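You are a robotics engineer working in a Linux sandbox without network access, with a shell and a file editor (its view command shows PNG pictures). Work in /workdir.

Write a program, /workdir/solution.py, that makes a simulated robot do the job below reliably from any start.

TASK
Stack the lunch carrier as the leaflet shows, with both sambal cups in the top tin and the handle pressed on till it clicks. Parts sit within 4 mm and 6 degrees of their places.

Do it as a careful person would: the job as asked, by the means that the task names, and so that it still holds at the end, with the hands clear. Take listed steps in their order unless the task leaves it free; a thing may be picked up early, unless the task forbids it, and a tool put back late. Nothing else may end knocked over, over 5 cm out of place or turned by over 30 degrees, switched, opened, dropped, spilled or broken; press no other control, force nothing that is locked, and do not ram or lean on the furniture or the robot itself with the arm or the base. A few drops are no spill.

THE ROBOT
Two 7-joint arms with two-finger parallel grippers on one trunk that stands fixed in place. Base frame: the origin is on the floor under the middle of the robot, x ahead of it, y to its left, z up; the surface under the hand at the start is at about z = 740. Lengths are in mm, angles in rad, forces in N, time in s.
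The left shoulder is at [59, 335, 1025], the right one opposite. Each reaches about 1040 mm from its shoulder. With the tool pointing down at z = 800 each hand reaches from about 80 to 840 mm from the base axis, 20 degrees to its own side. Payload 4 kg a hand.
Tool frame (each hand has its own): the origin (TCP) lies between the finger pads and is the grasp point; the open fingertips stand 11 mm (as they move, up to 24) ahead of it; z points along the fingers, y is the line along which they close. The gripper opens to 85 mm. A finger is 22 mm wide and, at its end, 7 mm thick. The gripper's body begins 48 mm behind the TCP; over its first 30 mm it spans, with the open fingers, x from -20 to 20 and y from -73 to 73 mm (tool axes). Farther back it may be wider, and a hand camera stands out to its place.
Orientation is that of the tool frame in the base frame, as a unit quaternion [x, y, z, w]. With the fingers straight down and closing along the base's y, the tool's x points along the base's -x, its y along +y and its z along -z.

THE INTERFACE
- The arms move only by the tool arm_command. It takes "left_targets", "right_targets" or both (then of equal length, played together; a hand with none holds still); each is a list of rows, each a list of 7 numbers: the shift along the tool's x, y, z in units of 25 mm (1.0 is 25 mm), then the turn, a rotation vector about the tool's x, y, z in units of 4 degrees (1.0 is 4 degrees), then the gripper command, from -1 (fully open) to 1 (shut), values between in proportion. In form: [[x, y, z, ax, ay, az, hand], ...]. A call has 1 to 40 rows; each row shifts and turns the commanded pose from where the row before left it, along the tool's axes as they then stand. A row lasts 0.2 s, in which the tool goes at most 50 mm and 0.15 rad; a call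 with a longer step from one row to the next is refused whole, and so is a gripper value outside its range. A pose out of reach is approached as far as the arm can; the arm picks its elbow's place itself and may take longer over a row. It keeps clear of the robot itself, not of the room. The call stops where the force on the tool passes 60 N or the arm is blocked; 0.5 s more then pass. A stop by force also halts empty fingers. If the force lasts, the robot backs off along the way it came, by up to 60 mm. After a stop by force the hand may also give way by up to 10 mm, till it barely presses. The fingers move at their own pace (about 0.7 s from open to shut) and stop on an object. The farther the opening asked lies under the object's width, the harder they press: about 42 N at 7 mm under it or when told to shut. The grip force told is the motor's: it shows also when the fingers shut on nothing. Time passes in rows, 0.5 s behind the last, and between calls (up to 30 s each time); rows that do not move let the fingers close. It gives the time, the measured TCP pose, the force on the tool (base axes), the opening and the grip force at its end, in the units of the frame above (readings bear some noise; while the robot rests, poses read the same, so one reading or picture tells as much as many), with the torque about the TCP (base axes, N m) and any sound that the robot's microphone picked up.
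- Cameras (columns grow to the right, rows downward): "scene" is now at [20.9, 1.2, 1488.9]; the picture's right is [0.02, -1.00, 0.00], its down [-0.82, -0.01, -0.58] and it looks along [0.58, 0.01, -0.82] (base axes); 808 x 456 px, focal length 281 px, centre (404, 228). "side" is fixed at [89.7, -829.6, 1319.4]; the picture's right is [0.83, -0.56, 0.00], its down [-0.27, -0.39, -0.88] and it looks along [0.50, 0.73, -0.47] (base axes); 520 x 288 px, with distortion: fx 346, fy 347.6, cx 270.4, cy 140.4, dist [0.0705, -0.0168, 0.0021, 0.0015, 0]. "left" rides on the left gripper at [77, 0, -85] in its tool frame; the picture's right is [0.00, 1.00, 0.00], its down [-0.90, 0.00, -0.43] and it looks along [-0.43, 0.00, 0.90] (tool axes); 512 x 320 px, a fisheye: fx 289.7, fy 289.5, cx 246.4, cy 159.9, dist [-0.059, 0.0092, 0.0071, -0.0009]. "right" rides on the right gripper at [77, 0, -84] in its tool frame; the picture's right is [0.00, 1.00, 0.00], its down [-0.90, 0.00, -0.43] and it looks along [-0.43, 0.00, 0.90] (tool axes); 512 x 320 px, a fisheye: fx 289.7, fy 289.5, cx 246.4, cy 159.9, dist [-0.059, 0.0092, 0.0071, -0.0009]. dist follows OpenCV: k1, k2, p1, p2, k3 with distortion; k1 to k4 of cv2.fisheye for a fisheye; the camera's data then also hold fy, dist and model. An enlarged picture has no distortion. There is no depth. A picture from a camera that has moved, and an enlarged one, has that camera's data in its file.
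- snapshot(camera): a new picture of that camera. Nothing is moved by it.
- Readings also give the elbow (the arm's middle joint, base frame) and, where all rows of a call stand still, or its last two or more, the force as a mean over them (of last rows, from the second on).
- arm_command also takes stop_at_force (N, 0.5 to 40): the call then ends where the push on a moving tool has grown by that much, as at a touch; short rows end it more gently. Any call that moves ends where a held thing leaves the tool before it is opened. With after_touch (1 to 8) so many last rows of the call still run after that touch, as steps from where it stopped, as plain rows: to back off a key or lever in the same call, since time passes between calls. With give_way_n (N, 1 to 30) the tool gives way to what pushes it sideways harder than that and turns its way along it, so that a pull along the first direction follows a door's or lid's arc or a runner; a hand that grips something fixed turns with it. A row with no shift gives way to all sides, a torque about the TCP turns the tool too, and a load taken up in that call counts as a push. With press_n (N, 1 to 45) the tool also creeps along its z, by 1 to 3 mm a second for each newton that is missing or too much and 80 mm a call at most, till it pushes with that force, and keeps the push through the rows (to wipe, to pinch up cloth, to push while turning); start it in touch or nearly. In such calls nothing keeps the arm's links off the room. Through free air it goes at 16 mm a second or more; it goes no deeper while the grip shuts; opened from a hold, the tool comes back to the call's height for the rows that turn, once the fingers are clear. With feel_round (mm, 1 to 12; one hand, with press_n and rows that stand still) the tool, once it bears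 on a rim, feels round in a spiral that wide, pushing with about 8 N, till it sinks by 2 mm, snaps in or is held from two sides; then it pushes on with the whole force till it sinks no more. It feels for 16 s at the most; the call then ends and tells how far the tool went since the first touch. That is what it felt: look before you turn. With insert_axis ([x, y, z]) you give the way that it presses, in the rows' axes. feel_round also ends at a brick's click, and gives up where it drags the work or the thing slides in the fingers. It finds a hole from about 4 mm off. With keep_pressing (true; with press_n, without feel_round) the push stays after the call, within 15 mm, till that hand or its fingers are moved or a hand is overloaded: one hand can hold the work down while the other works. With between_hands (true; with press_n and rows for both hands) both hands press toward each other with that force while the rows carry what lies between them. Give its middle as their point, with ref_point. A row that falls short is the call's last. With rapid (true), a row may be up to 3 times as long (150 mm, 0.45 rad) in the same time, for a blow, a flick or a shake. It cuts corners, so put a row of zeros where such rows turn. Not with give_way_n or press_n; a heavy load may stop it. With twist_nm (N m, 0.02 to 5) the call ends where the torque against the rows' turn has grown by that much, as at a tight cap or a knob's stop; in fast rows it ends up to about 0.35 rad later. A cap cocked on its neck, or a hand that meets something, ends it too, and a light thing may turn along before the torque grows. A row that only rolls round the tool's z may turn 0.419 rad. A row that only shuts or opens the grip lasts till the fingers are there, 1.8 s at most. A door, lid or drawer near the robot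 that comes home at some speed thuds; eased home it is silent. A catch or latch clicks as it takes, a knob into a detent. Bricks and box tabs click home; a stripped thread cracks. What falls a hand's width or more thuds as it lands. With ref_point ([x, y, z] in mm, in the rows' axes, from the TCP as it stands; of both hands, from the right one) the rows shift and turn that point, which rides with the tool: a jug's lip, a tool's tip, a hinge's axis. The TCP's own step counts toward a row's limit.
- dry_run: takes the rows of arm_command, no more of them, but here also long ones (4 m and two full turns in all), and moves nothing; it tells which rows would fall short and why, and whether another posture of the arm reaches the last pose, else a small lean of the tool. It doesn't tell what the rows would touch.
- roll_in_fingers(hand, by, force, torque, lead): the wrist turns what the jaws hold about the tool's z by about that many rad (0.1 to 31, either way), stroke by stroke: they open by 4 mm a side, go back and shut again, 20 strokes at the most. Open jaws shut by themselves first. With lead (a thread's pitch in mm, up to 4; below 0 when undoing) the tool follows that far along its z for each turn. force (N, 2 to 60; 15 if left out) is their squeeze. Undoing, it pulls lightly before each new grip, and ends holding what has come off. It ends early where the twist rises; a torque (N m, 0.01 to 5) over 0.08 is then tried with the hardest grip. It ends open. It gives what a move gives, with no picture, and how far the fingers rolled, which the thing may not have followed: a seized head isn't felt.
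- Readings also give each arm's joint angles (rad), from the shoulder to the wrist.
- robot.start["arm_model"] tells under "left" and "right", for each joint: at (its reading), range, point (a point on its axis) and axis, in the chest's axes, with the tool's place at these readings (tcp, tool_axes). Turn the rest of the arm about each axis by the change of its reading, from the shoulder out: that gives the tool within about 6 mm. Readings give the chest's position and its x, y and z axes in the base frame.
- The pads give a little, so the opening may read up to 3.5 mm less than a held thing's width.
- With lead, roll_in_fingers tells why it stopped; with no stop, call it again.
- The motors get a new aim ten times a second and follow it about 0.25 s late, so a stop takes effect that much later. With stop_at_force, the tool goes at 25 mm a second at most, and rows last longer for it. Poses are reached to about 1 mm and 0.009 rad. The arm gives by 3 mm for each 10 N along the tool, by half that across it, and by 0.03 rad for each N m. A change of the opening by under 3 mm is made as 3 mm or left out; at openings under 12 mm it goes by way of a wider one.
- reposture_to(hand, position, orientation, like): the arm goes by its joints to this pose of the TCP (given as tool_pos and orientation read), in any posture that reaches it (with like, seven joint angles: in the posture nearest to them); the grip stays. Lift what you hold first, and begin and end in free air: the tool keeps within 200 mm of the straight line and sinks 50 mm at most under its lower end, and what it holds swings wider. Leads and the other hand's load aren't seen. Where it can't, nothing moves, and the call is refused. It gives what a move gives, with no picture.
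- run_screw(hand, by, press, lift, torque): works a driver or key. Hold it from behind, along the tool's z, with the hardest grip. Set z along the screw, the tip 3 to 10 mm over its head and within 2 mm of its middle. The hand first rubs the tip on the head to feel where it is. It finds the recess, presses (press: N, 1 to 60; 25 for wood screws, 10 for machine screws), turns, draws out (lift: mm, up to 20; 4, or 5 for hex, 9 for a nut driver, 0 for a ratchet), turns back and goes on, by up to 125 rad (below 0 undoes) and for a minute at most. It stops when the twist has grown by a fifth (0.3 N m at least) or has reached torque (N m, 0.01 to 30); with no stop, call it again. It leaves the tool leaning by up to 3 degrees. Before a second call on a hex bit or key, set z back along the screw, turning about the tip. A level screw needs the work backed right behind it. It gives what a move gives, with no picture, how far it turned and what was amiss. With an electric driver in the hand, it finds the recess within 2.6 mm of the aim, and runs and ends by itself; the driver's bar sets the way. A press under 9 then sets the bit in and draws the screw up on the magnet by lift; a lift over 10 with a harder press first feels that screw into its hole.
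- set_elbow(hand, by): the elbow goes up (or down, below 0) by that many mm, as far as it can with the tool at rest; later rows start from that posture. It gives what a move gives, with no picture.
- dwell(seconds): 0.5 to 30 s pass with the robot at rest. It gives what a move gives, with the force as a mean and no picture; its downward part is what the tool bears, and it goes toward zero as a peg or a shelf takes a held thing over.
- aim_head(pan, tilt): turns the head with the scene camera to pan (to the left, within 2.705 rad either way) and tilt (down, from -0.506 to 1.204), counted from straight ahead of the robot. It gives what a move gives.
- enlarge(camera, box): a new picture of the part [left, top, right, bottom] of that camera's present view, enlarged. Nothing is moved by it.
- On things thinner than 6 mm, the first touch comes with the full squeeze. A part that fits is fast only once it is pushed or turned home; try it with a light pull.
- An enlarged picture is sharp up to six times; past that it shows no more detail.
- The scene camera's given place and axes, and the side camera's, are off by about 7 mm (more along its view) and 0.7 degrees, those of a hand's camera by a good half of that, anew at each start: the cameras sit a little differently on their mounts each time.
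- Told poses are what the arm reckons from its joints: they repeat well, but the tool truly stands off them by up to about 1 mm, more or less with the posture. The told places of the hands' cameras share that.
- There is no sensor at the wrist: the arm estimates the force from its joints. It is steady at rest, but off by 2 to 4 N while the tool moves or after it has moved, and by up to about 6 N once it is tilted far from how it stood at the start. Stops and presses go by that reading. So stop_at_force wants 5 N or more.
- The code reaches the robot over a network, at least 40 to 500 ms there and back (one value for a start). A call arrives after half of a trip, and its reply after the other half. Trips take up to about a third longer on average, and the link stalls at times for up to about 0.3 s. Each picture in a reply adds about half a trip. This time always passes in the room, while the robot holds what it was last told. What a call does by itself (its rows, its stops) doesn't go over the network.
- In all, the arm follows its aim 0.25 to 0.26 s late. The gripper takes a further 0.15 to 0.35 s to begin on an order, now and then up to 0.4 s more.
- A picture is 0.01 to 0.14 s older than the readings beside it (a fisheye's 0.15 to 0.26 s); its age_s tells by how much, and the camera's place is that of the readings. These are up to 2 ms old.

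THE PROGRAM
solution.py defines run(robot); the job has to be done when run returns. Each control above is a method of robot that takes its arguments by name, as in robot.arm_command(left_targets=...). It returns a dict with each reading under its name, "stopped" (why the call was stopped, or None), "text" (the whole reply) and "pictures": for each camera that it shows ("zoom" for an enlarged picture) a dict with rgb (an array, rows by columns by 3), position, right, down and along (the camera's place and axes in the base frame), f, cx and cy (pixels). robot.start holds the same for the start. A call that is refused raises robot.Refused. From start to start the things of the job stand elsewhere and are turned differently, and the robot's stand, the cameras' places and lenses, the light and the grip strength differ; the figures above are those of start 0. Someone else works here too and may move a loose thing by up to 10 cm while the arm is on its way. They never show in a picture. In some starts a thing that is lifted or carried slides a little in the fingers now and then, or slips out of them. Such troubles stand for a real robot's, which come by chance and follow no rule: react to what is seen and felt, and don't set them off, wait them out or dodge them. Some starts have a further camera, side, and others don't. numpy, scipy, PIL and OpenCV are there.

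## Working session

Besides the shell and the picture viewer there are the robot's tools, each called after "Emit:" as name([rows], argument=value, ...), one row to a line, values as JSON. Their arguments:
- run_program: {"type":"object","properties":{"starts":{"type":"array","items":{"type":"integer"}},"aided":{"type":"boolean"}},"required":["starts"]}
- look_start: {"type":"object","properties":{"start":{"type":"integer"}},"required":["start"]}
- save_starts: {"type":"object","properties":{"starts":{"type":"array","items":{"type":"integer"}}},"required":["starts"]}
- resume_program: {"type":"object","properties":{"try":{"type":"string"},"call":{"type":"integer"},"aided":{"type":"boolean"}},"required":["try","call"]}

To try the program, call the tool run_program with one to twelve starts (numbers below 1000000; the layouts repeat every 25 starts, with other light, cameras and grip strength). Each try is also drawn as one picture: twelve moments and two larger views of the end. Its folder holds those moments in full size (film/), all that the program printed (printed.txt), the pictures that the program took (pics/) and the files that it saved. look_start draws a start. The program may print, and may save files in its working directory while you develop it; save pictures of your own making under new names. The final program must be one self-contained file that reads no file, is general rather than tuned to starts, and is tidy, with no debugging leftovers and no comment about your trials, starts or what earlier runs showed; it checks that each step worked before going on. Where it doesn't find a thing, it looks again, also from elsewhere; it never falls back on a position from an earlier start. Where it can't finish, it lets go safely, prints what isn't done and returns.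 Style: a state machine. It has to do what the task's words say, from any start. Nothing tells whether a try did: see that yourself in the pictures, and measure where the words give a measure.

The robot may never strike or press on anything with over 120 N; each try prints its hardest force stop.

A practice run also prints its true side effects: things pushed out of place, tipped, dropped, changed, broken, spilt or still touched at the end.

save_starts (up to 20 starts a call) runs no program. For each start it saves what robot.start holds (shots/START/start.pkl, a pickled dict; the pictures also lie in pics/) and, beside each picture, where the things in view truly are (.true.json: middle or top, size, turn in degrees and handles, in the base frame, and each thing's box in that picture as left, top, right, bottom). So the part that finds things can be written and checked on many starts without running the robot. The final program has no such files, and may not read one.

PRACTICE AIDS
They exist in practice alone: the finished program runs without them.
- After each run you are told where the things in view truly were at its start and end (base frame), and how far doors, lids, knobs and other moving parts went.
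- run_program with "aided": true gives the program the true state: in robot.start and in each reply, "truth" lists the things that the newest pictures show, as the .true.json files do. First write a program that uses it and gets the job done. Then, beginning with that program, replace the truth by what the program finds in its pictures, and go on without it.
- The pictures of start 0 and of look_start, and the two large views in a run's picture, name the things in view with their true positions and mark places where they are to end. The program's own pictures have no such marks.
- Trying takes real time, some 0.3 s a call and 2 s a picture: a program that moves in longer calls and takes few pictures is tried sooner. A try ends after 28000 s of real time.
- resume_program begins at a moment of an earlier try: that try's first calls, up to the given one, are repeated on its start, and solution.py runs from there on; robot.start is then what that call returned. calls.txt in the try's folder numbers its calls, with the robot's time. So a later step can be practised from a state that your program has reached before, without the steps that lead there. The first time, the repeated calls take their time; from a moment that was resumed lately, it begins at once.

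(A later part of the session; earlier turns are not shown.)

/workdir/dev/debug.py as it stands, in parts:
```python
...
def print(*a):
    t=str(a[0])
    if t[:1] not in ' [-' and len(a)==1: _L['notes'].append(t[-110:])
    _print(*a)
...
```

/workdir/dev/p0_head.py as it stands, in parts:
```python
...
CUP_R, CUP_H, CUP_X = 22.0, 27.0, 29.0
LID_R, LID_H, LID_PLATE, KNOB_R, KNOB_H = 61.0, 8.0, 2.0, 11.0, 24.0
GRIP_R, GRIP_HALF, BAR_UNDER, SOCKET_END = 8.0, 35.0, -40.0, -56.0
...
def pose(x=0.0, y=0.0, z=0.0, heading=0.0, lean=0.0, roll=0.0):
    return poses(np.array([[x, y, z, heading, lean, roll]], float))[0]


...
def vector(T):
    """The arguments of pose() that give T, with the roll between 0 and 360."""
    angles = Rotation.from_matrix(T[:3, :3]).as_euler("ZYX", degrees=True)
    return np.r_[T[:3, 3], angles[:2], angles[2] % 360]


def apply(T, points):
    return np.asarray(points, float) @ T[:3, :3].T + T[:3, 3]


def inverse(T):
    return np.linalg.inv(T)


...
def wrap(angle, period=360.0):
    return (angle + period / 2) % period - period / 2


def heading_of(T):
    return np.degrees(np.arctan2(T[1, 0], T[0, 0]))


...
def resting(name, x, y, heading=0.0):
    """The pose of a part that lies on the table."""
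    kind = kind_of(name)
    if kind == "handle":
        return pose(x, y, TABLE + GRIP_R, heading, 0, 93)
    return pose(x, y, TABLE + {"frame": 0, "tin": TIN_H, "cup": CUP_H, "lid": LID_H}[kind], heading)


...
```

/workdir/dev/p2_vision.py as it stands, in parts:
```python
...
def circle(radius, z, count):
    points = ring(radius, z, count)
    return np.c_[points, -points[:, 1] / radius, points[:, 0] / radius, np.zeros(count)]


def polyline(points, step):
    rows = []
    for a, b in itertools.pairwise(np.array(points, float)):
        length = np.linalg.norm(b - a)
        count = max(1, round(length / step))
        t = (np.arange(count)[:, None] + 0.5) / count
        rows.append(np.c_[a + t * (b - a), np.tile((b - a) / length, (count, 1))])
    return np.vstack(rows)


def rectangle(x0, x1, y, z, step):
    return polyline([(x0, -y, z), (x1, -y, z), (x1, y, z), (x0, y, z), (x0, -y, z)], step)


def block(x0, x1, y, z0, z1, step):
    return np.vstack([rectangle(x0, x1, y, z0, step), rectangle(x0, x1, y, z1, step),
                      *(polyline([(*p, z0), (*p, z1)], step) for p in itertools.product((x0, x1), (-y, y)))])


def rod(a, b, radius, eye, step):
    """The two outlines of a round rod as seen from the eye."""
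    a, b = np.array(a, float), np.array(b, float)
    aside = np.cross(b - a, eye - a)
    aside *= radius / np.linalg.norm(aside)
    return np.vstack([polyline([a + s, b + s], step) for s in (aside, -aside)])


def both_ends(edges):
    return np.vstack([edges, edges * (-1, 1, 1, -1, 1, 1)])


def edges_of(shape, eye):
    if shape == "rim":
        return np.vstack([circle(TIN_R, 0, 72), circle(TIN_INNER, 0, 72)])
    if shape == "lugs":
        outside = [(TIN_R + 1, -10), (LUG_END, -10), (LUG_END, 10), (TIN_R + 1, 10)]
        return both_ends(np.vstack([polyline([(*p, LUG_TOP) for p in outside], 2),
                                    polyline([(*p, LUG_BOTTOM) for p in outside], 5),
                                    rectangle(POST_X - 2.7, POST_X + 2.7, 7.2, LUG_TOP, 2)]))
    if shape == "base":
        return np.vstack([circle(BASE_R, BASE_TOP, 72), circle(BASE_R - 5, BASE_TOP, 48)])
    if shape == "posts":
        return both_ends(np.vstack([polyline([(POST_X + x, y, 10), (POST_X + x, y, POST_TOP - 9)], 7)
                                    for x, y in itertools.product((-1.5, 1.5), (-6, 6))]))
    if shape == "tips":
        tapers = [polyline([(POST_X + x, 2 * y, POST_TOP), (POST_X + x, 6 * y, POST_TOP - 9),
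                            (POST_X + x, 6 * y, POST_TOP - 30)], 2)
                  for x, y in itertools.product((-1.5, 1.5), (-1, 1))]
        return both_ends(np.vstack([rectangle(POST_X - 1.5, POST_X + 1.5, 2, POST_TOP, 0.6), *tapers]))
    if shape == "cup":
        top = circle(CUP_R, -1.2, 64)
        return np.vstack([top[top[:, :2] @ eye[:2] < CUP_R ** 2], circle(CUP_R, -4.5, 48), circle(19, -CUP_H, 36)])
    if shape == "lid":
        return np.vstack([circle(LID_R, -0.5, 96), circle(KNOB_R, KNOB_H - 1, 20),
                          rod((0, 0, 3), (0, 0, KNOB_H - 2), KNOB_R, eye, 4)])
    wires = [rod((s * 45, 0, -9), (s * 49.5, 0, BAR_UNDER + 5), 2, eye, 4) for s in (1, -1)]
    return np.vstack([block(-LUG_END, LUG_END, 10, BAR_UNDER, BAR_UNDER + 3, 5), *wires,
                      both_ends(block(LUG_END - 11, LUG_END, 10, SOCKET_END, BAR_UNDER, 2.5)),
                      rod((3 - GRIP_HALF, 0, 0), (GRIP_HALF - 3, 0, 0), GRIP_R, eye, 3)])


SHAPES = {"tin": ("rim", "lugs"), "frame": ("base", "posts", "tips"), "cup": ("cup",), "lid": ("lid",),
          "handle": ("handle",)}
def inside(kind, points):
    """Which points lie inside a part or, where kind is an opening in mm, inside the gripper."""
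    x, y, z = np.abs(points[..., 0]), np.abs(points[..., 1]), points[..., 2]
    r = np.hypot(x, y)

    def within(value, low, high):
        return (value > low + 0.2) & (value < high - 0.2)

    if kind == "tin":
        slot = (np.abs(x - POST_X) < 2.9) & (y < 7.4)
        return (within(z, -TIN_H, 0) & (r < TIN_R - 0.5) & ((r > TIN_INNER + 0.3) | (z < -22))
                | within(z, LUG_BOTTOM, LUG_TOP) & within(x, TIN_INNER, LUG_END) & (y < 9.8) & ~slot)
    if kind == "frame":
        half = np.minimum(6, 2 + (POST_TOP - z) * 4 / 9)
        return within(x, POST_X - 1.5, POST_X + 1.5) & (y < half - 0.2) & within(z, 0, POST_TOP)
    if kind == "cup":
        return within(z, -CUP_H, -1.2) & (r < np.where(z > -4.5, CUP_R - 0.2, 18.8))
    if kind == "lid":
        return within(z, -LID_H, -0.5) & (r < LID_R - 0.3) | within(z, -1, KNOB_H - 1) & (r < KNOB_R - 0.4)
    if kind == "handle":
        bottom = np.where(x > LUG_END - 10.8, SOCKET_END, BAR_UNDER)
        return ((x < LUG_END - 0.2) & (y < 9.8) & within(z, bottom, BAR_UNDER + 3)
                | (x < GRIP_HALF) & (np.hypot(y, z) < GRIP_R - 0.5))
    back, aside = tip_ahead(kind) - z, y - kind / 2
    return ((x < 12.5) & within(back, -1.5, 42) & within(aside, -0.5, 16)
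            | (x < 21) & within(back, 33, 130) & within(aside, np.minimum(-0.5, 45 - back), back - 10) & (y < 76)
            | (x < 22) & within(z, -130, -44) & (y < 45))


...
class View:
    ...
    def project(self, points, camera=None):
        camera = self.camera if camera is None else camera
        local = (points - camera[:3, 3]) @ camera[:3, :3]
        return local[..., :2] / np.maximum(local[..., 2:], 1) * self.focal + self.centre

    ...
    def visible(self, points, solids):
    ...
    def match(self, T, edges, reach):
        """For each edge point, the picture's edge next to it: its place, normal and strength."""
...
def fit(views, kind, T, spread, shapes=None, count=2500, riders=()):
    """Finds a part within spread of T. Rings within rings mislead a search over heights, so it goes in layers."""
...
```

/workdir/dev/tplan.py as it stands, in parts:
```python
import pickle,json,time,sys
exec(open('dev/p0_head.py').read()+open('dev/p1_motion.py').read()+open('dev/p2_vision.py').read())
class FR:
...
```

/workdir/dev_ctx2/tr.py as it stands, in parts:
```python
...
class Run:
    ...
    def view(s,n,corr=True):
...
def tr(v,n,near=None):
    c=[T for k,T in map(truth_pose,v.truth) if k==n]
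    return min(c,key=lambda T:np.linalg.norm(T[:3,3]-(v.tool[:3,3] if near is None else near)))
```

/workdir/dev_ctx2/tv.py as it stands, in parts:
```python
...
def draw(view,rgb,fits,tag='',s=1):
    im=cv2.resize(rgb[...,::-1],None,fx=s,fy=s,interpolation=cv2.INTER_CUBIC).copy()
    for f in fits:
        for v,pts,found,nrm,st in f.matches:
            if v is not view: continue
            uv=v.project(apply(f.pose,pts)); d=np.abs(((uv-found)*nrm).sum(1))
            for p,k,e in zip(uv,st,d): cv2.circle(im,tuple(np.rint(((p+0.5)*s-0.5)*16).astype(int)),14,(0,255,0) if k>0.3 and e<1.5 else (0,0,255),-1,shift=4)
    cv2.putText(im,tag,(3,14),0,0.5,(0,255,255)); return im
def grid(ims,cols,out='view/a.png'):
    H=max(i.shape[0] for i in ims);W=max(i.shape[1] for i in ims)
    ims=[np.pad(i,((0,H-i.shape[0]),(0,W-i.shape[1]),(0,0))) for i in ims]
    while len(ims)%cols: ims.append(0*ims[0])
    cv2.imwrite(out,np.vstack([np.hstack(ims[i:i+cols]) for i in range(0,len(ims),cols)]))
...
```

View /workdir/view/a.png

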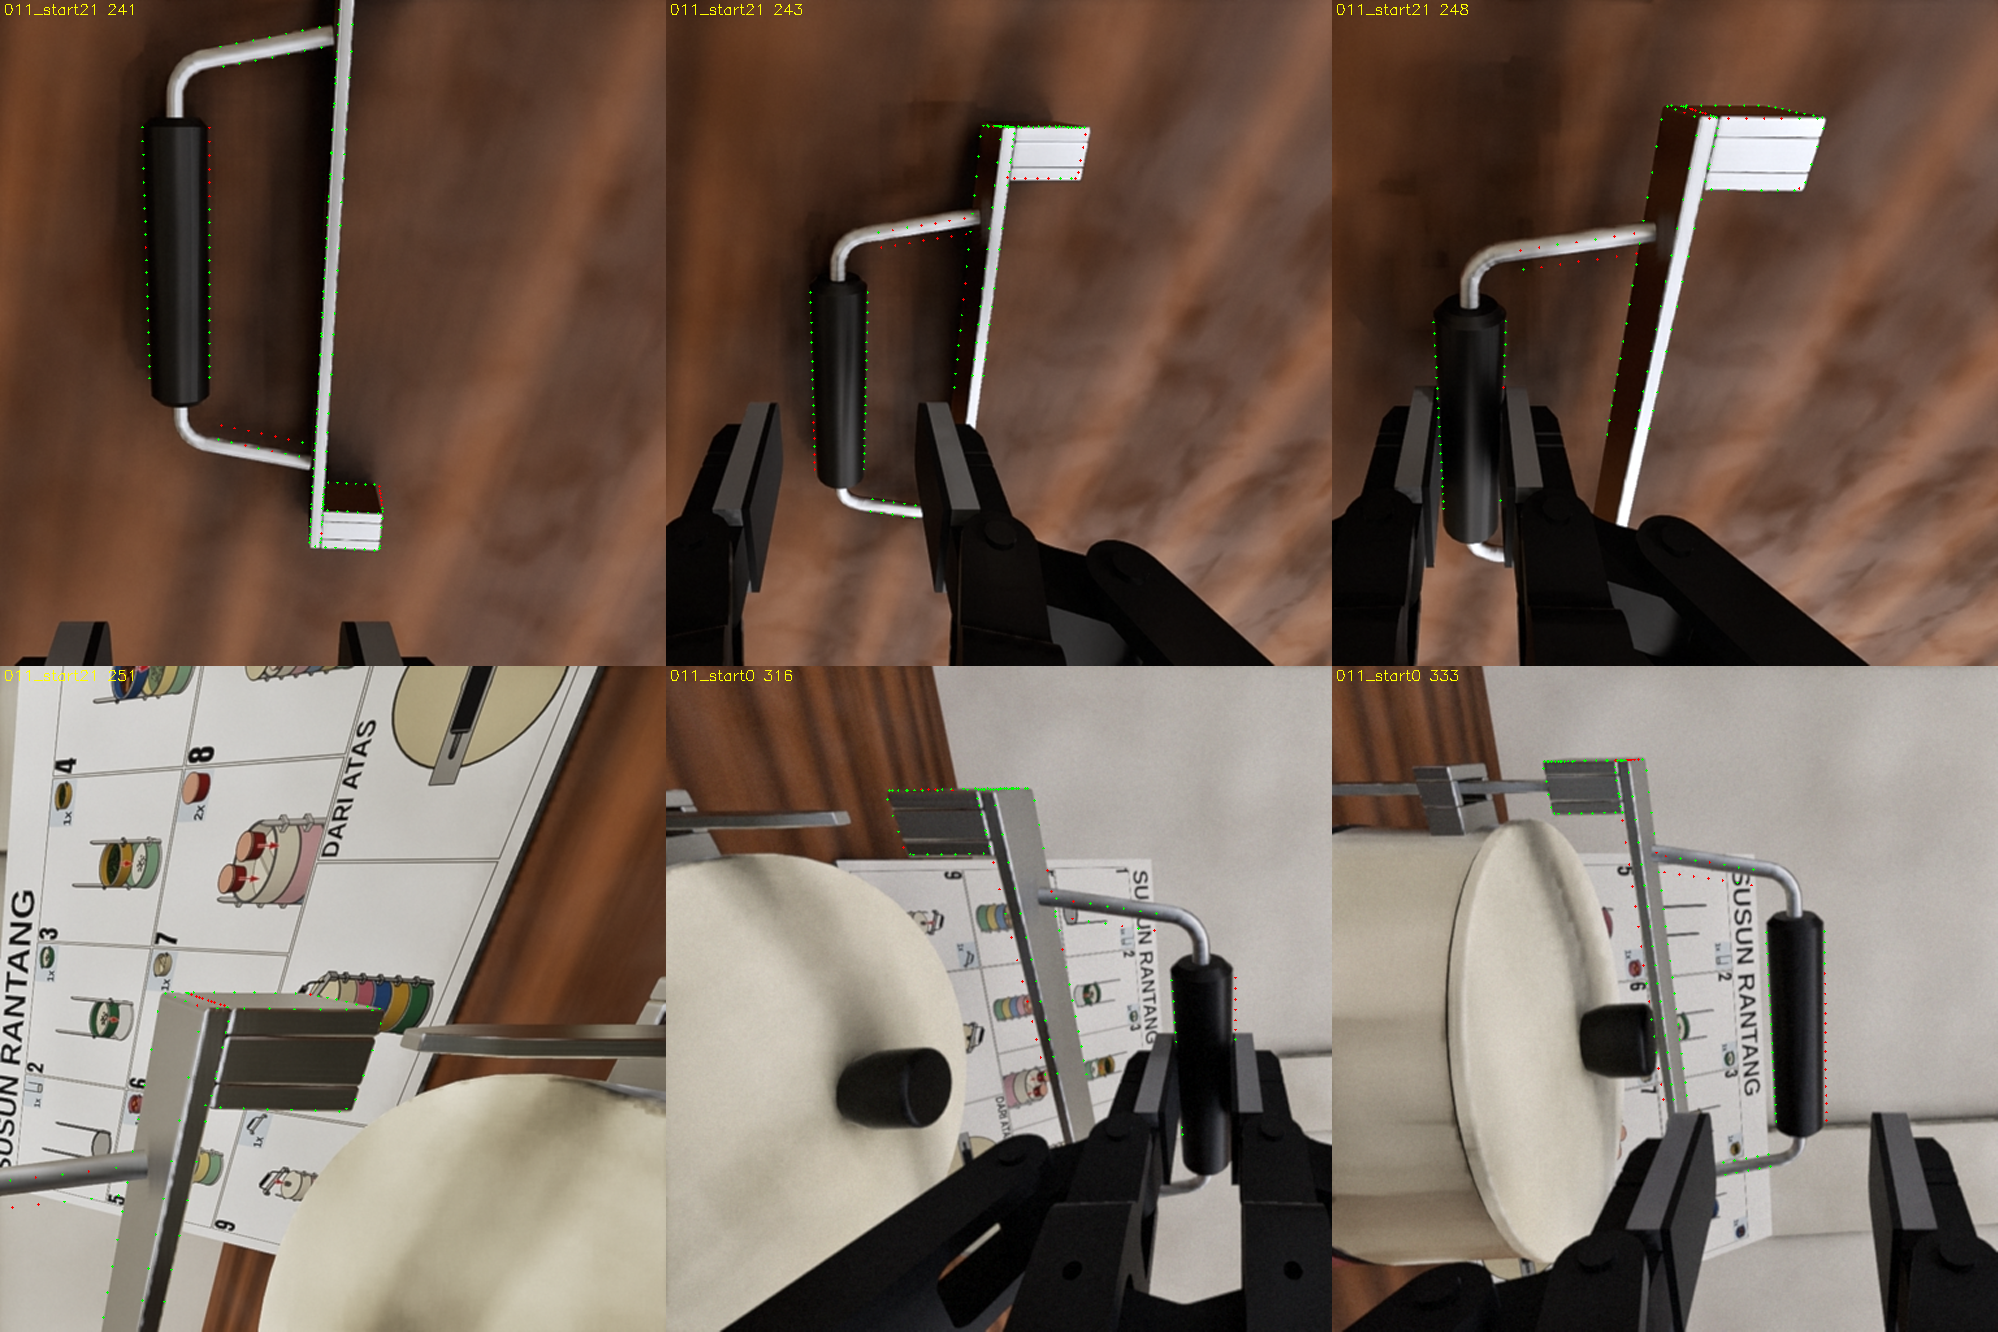

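```bash
cd /workdir && python3 - <<'E'
def rep(s,a,b):
    assert s.count(a)==1,(s.count(a),a); return s.replace(a,b)
s=open('dev/p2_vision.py').read()
s=rep(s,'''        top = circle(CUP_R, -1.2, 64)
        return np.vstack([top[top[:, :2] @ eye[:2] < CUP_R ** 2], circle(CUP_R, -4.5, 48), circle(19, -CUP_H, 36)])''','''        return np.vstack([drum(CUP_R, -4.5, -1.2, eye, 64), circle(19, -CUP_H, 36)])''')
s=rep(s,'''        return np.vstack([circle(LID_R, -0.5, 96), circle(KNOB_R, KNOB_H - 1, 20),
                          rod((0, 0, 3), (0, 0, KNOB_H - 2), KNOB_R, eye, 4)])''','''        return np.vstack([drum(LID_R, -2.4, 0, eye, 96), drum(KNOB_R - 0.6, None, KNOB_H - 1.5, eye, 40),
                          rod((0, 0, 13), (0, 0, 21), KNOB_R - 0.35, eye, 1.5)])''')
s=rep(s,'''def polyline(''','''def drum(radius, bottom, top, eye, count):
    """The outline of a drum seen from above: the far part of its top edge, and the near part of its bottom edge."""
    edges = circle(radius, top, count)
    near = edges[:, :2] @ eye[:2] > radius ** 2
    if bottom is None:
        return edges[~near]
    edges[near, 2] = bottom
    return edges


def polyline(''')
s=rep(s,"return within(z, -LID_H, -0.5) & (r < LID_R - 0.3) | within(z, -1, KNOB_H - 1) & (r < KNOB_R - 0.4)","return within(z, -2.4, 0) & (r < LID_R - 0.3) | within(z, -1, KNOB_H - 1.5) & (r < KNOB_R - 1)")
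open('dev/p2_vision.py','w').write(s)
E
cat > dev/t7.py <<'E'
exec(open('dev/tr.py').read())
V=[]
for d,ns in (('011_start21',(241,243,248,250,257,284,294,296,378,380,385)),('011_start0',(288,290,295,297,307,309,314,316,333)),('011_start19',(302,304,311,313,326,328,335))):
    R=Run('runs/'+d)
    for n in ns:
        v=R.view(n); v.n=n; v.T=tr(v,'handle'); V.append(v)
names='L W top under sx send w0 w1 wr gr seam1 seam2'.split()
def parts(p,eye):
    L,W,top,under,sx,send,w0,w1,wr,gr,s1,s2=p
    def pl(pts,n):
        rows=[]
        for a,b in itertools.pairwise(np.array(pts,float)):
            t=(np.arange(n)[:,None]+.5)/n; rows.append(np.c_[a+t*(b-a),np.tile((b-a)/np.linalg.norm(b-a),(n,1))])
        return np.vstack(rows)
    def rd(a,b,r,n):
        a,b=np.array(a,float),np.array(b,float); s=np.cross(b-a,eye-a); s*=r/np.linalg.norm(s); return np.vstack([pl([a+k,b+k],n) for k in(s,-s)])
    E=[pl([(-L+12,y,z),(L-12,y,z)],24) for y in(W,-W) for z in(top,under)]
    S=[pl([(x,y,top if x==L else under),(x,y,send)],6) for x in(L,sx) for y in(W,-W)]+[pl([(sx,-W,send),(L,-W,send),(L,W,send),(sx,W,send),(sx,-W,send)],5),pl([(L,-W,top),(L,W,top)],5)]
    E.append(both_ends(np.vstack(S)))
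    E+=[rd((s*w0,0,-10),(s*w1,0,-33),wr,8) for s in(1,-1)]+[rd((-30,0,0),(30,0,0),gr,20)]
    return np.vstack(E)
p=np.array([73.5,10,-37,-40,62.5,-56,47.5,51.5,2.1,7.6,0,0]); p0=p.copy(); N=len(p)
X=np.zeros((len(V),6)); P=lambda v,x: v.T@pose(*x)
for i,v in enumerate(V):
    e=parts(p,apply(inverse(v.T),v.camera[:3,3])); f=fit([v],'handle',v.T,(3,3,3,2,2,4),[e]); v.T=f.pose; print(v.n,round(f.support,2),end='; ')
for reach in (1.5,1,.7,.5,.5):
    M=[]
    for i,v in enumerate(V):
        T=P(v,X[i]); eye=apply(inverse(T),v.camera[:3,3]); e=parts(p,eye); vis=v.visible(apply(T,e[:,:3]),[('handle',T)])
        M.append((eye,vis,v.match(T,e[vis],reach)))
    def res(y):
        x,q=y[:-N].reshape(-1,6),y[-N:]
        return np.r_[np.concatenate([((v.project(apply(P(v,a),parts(q,eye)[vis,:3]))-f)*nr).sum(1)*st for v,a,(eye,vis,(f,nr,st)) in zip(V,x,M)]),x.ravel()/1.5,(q-p0)*np.r_[30,np.ones(N-1)*.5]]
    sp=np.zeros((len(res(np.r_[X.ravel(),p])),X.size+N),bool); r=0
    for i,m in enumerate(M): k=m[1].sum(); sp[r:r+k,6*i:6*i+6]=1; r+=k
    sp[:r,-N:]=1; sp[r:]=np.eye(X.size+N,dtype=bool)
    s=least_squares(res,np.r_[X.ravel(),p],loss='cauchy',max_nfev=8,jac_sparsity=sp,x_scale='jac'); X,p=s.x[:-N].reshape(-1,6),s.x[-N:]; print(dict(zip(names,p.round(2).tolist())),np.median(abs(s.fun)).round(2))
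ims=[]
for i,v in enumerate(V):
    T=P(v,X[i]); e=parts(p,apply(inverse(T),v.camera[:3,3])); f=fit([v],'handle',T,(1,1,1,1,1,1),[e]); print(v.n,round(f.support,2),wrap(vector(inverse(tr(v,'handle'))@f.pose)).round(1))
    if i in(0,1,2,3,18,19): ims.append(draw(v,v.rgb,[f],str(v.n),1.3))
grid(ims,3)
E
time python3 dev/t7.py
```

```text
241 0.93; 243 0.91; 248 0.96; 250 0.93; 257 0.94; 284 0.98; 294 0.91; 296 0.98; 378 0.9; 380 0.99; 385 0.95; 288 0.84; 290 0.91; 295 0.91; 297 0.85; 307 0.84; 309 0.95; 314 0.88; 316 0.88; 333 0.85; 302 0.86; 304 0.84; 311 0.84; 313 0.86; 326 0.91; 328 0.88; 335 0.95; {'L': 73.58, 'W': 9.96, 'top': -36.95, 'under': -39.94, 'sx': 62.41, 'send': -56.05, 'w0': 47.59, 'w1': 51.44, 'wr': 1.98, 'gr': 7.65, 'seam1': 0.0, 'seam2': 0.0} 0.28
{'L': 73.61, 'W': 9.92, 'top': -36.93, 'under': -39.92, 'sx': 62.41, 'send': -56.04, 'w0': 47.61, 'w1': 51.43, 'wr': 1.98, 'gr': 7.65, 'seam1': 0.0, 'seam2': 0.0} 0.28
{'L': 73.63, 'W': 9.9, 'top': -36.91, 'under': -39.9, 'sx': 62.41, 'send': -56.05, 'w0': 47.62, 'w1': 51.44, 'wr': 1.97, 'gr': 7.65, 'seam1': 0.0, 'seam2': 0.0} 0.27
{'L': 73.65, 'W': 9.88, 'top': -36.89, 'under': -39.89, 'sx': 62.41, 'send': -56.05, 'w0': 47.63, 'w1': 51.44, 'wr': 1.98, 'gr': 7.65, 'seam1': 0.0, 'seam2': 0.0} 0.26
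{'L': 73.66, 'W': 9.86, 'top': -36.87, 'under': -39.87, 'sx': 62.42, 'send': -56.05, 'w0': 47.65, 'w1': 51.45, 'wr': 1.97, 'gr': 7.65, 'seam1': 0.0, 'seam2': 0.0} 0.26
241 0.94 [-0.3  0.7 -1.9 -2.9 -0.1  3.2]
243 0.96 [ 0.1 -0.5 -0.9  0.  -0.1  1.4]
248 0.97 [ 0.5 -1.7 -0.6 -0.5 -0.4  1.1]
250 0.93 [-0.3 -1.4  1.9 -0.5 -0.3  3. ]
257 0.96 [-1.1 -0.4  2.1 -0.9 -0.1 -0.2]
284 0.99 [-0.8  0.2  1.1  0.6 -0.6 -1.1]
294 0.93 [-0.9 -0.9  0.1  0.2 -0.2  0.4]
296 0.96 [-0.2 -0.4  0.8  0.  -0.2  0.6]
378 0.91 [-0.9  0.7  0.1  2.1 -0.4  2.7]
380 0.96 [-0.7 -0.5  0.1 -0.3 -0.2  0.3]
385 0.95 [ 0.  -2.2 -0.7  1.  -0.9  0.4]
288 0.96 [-2.  -0.8  1.1 -0.4  0.2  0.6]
290 0.96 [-2.7  0.1  1.1 -0.   0.   0.7]
295 0.94 [-2.1 -1.2  0.9  0.5  0.2  1. ]
297 0.95 [-1.3 -0.5  2.4 -0.4 -0.2 -0.8]
307 0.88 [-0.1  1.9 -1.1  4.4 -0.5  4.7]
309 0.91 [ 0.3 -0.3 -1.  -0.1 -0.4  0.6]
314 0.95 [ 0.8 -2.  -1.3  0.5  0.1  0.9]
316 0.84 [ 0.3 -2.2 -0.9 -0.4 -0.   0. ]
333 0.92 [ 0.3 -2.1 -0.7 -1.   0.3  0.4]
302 0.9 [-0.2  0.6  0.4 -0.1 -0.5  0.7]
304 0.85 [-0.2 -5.3  0.3  3.7 -0.1 -2. ]
311 0.89 [-0.4  0.7  0.5  0.3 -0.4  0.6]
313 0.93 [-1.3 -0.4  1.4  2.9 -0.4 -1.3]
326 0.89 [ 0.2 -2.   1.8  1.5 -0.5 -0.2]
328 0.96 [-0.4 -0.1  0.9 -0.1 -0.9  0.3]
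335 0.95 [-0.7 -0.8  0.9  0.2 -1.1 -0.8]
real	0m12.840s
user	0m12.700s
sys	0m0.336s
```

View /workdir/view/a.png

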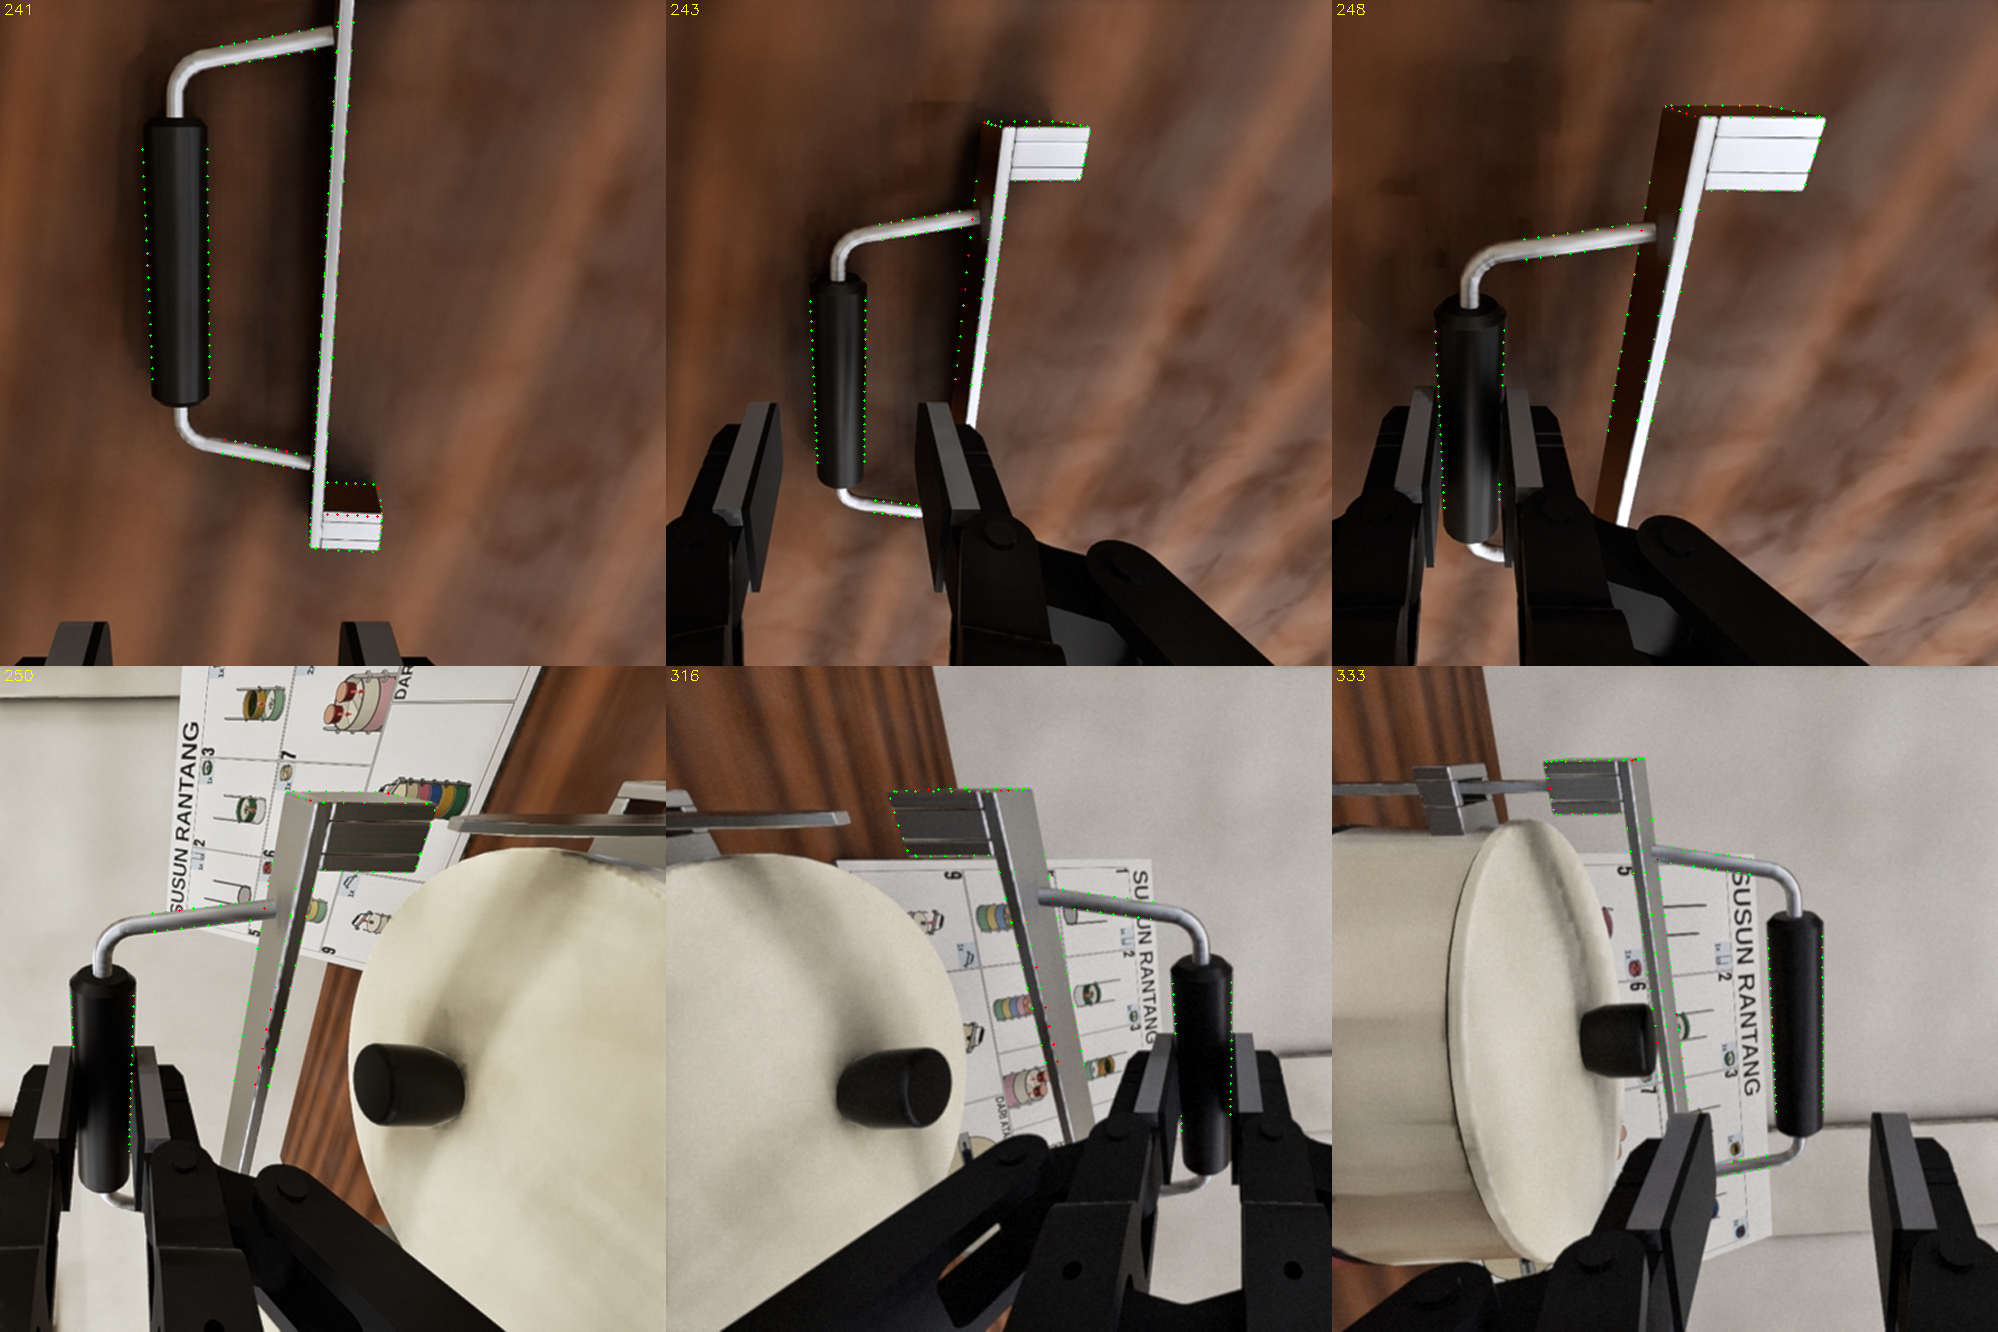

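```bash
cd /workdir && python3 - <<'E'
def rep(s,a,b):
    assert s.count(a)==1,(s.count(a),a); return s.replace(a,b)
s=open('dev/p2_vision.py').read()
i=s.index("    wires = [rod("); j=s.index("SHAPES = {")
s=s[:i]+'''    bar, inner = BAR_UNDER + 3, LUG_END - 11
    return np.vstack([
        *(polyline([(-inner, y, z), (inner, y, z)], 5) for y in (-10, 10) for z in (BAR_UNDER, bar)),
        both_ends(np.vstack([rectangle(inner, LUG_END, 10, SOCKET_END, 2.5),
                             *(polyline([(x, y, z), (x, y, SOCKET_END)], 2.5)
                               for x, z in ((inner, BAR_UNDER), (LUG_END, bar)) for y in (-10, 10))])),
        *(rod((side * 47.6, 0, -10), (side * 51.45, 0, -33), 2, eye, 2.5) for side in (1, -1)),
        rod((5 - GRIP_HALF, 0, 0), (GRIP_HALF - 5, 0, 0), GRIP_R - 0.35, eye, 3)])


'''+s[j:]
i=s.index("def block("); j=s.index("def rod(")
s=s[:i]+s[j:]
s=rep(s,"(np.hypot(y, z) < GRIP_R - 0.5))","(np.hypot(y, z) < GRIP_R - 0.8))")
open('dev/p2_vision.py','w').write(s)
E
cat > dev/t8.py <<'E'
exec(open('dev/tr.py').read())
rng=np.random.default_rng(0)
for d,held,tab in (('011_start21',((248,),(250,251),(257,),(284,),(385,)),(241,243,294,296,378,380)),('011_start0',((295,),(297,),(314,),(316,317),(333,)),(288,290,307,309)),('011_start19',((318,),(333,),(335,)),(302,304,311,313,326,328))):
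    R=Run('runs/'+d)
    for ns in held:
        vs=[R.view(n) for n in ns]; T=tr(vs[0],'handle'); o=[]
        for k in range(8):
            f=fit(vs,'handle',T@pose(*rng.uniform(-2.5,2.5,6)),(4,4,4,4,4,4)); o.append(np.r_[f.support*10,wrap(vector(inverse(T)@f.pose))])
        print(ns,'held',np.median(o,0).round(1),np.ptp(o,axis=0).round(1))
    for n in tab:
        v=R.view(n); T=tr(v,'handle'); o=[]
        for k in range(5):
            a=rng.uniform(-8,8,3); f=fit([v],'handle',resting('handle',*(T[:2,3]+a[:2]),heading_of(T)+a[2]),(14,0,14,0,14,0)); o.append(np.r_[f.support*10,wrap(vector(inverse(T)@f.pose))])
        print(n,'table',np.median(o,0).round(1),np.ptp(o,axis=0).round(1))
E
python3 dev/t8.py
cat > dev/t5.py <<'E'
exec(open('dev/tr.py').read())
ims=[]
for d,ns in (('011_start21',(390,395,397,399,407)),('011_start19',(171,))):
    R=Run('runs/'+d); print([z for z in R.z if ns[0]-3<z<ns[-1]+1])
    for n in ns:
        n=min(R.z,key=lambda z:abs(z-n)); v=R.view(n); ims.append(draw(v,v.rgb,[],d+' '+str(n),600/max(v.size)))
grid(ims,3)
E
python3 dev/t5.py
```

```text
(248,) held [ 9.3  0.5 -2.  -0.6 -0.8 -0.3  1.3] [0.3 0.1 0.5 0.2 0.3 0.1 0.1]
(250, 251) held [ 7.8  0.   1.1  2.1  4.7 -1.2  1.7] [1.6 0.5 2.4 0.3 5.4 1.2 1.3]
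(257,) held [ 8.5 -0.8  0.5  2.1  1.4 -0.2 -0.4] [0.7 0.5 2.6 0.1 5.3 0.7 1.5]
(284,) held [ 9.6 -0.8 -0.1  1.2  0.2 -0.4 -0.8] [1.6 0.5 1.2 0.2 3.7 0.9 0.6]
(385,) held [ 9.3  0.  -2.3 -0.6  1.2 -1.1  0.7] [0.6 0.1 1.1 0.4 0.9 0.3 0.2]
241 table [ 7.9 -0.6  0.4 -1.4  0.  -0.2 -0. ] [0.8 0.2 0.6 0.  0.6 0.  0. ]
243 table [ 8.9  0.2  0.1 -0.9  0.2  0.  -0. ] [0.4 0.1 0.6 0.1 0.7 0.2 0. ]
294 table [ 8.9 -1.   0.5  0.2 -0.3 -0.2 -0. ] [0.4 0.2 0.4 0.  0.7 0.  0. ]
296 table [ 9.1 -0.2  0.4  1.   0.1 -0.  -0. ] [0.5 0.1 0.5 0.1 0.6 0.1 0. ]
378 table [ 8.8 -0.6  0.3  0.5 -0.1 -0.3 -0. ] [0.3 0.2 0.3 0.  0.8 0.1 0. ]
380 table [ 9.8 -0.7 -0.1  0.2  0.2 -0.5 -0. ] [0.6 0.  0.6 0.1 0.4 0.1 0. ]
(295,) held [ 9.2 -2.1 -1.6  1.   1.   0.   1.2] [0.1 0.  0.2 0.  0.2 0.1 0. ]
(297,) held [ 8.9 -1.3 -1.   2.4  0.1 -0.4 -0.5] [0.2 0.  0.2 0.1 0.1 0.1 0.1]
(314,) held [ 8.9  1.  -1.4 -0.8 -0.5  0.5  1.3] [0.3 0.3 1.3 0.6 1.5 0.7 0.1]
(316, 317) held [ 8.   0.4 -1.2 -1.  -0.2 -0.1 -1.8] [0.2 0.1 0.1 0.1 0.1 0.1 0.1]
(333,) held [ 8.9  0.5 -1.3 -0.8 -0.9  0.4 -1.1] [0.5 0.3 1.4 0.1 0.5 0.1 1.9]
288 table [ 8.9 -2.   0.1  1.1  0.1  0.2 -0. ] [0.4 0.2 0.7 0.  0.4 0.  0. ]
290 table [ 8.9 -2.8  0.2  1.1  0.  -0.  -0. ] [0.7 0.2 0.6 0.  0.7 0.3 0. ]
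307 table [ 8.9  0.3  0.1 -0.6 -0.1 -0.2 -0. ] [0.2 0.1 0.3 0.  0.6 0.  0. ]
309 table [ 9.1  0.2  0.  -1.  -0.1 -0.6 -0. ] [0.3 0.  0.7 0.1 0.4 0.1 0. ]
(318,) held [ 9.6 -1.6 -0.7  1.6  0.9 -0.3  1.6] [0.5 0.  0.3 0.  0.5 0.  0. ]
(333,) held [ 8.8 -0.5 -0.   1.   0.  -0.4  1.4] [0.6 0.2 1.5 0.3 0.6 0.1 0. ]
(335,) held [ 9.2 -0.7 -0.8  0.9  0.  -0.9 -0.5] [0.3 0.2 0.2 0.2 0.1 0.2 0.1]
302 table [ 8.2 -0.3  0.1  0.8  0.1 -0.5 -0. ] [0.7 0.2 0.7 0.2 0.6 0.1 0. ]
304 table [ 7.7 -0.9  0.1  0.2 -0.2 -0.1 -0. ] [0.3 0.1 0.4 0.  0.4 0.1 0. ]
311 table [ 7.8 -0.7  0.1  0.9  0.1 -0.5 -0. ] [0.5 0.3 0.6 0.2 0.5 0.1 0. ]
313 table [ 7.9 -1.8  0.5  1.1  0.1 -0.8 -0. ] [0.2 0.1 0.6 0.2 0.7 0.3 0. ]
326 table [ 8.7 -0.6  0.2  1.2  0.  -0.9 -0. ] [1.  0.2 0.6 0.2 0.7 0.2 0. ]
328 table [ 9.2 -0.4  0.4  1.   0.2 -0.8 -0. ] [0.8 0.1 0.8 0.1 0.6 0.2 0. ]
[390, 391, 393, 395, 397, 400, 402, 405, 407]
[169, 171]
```

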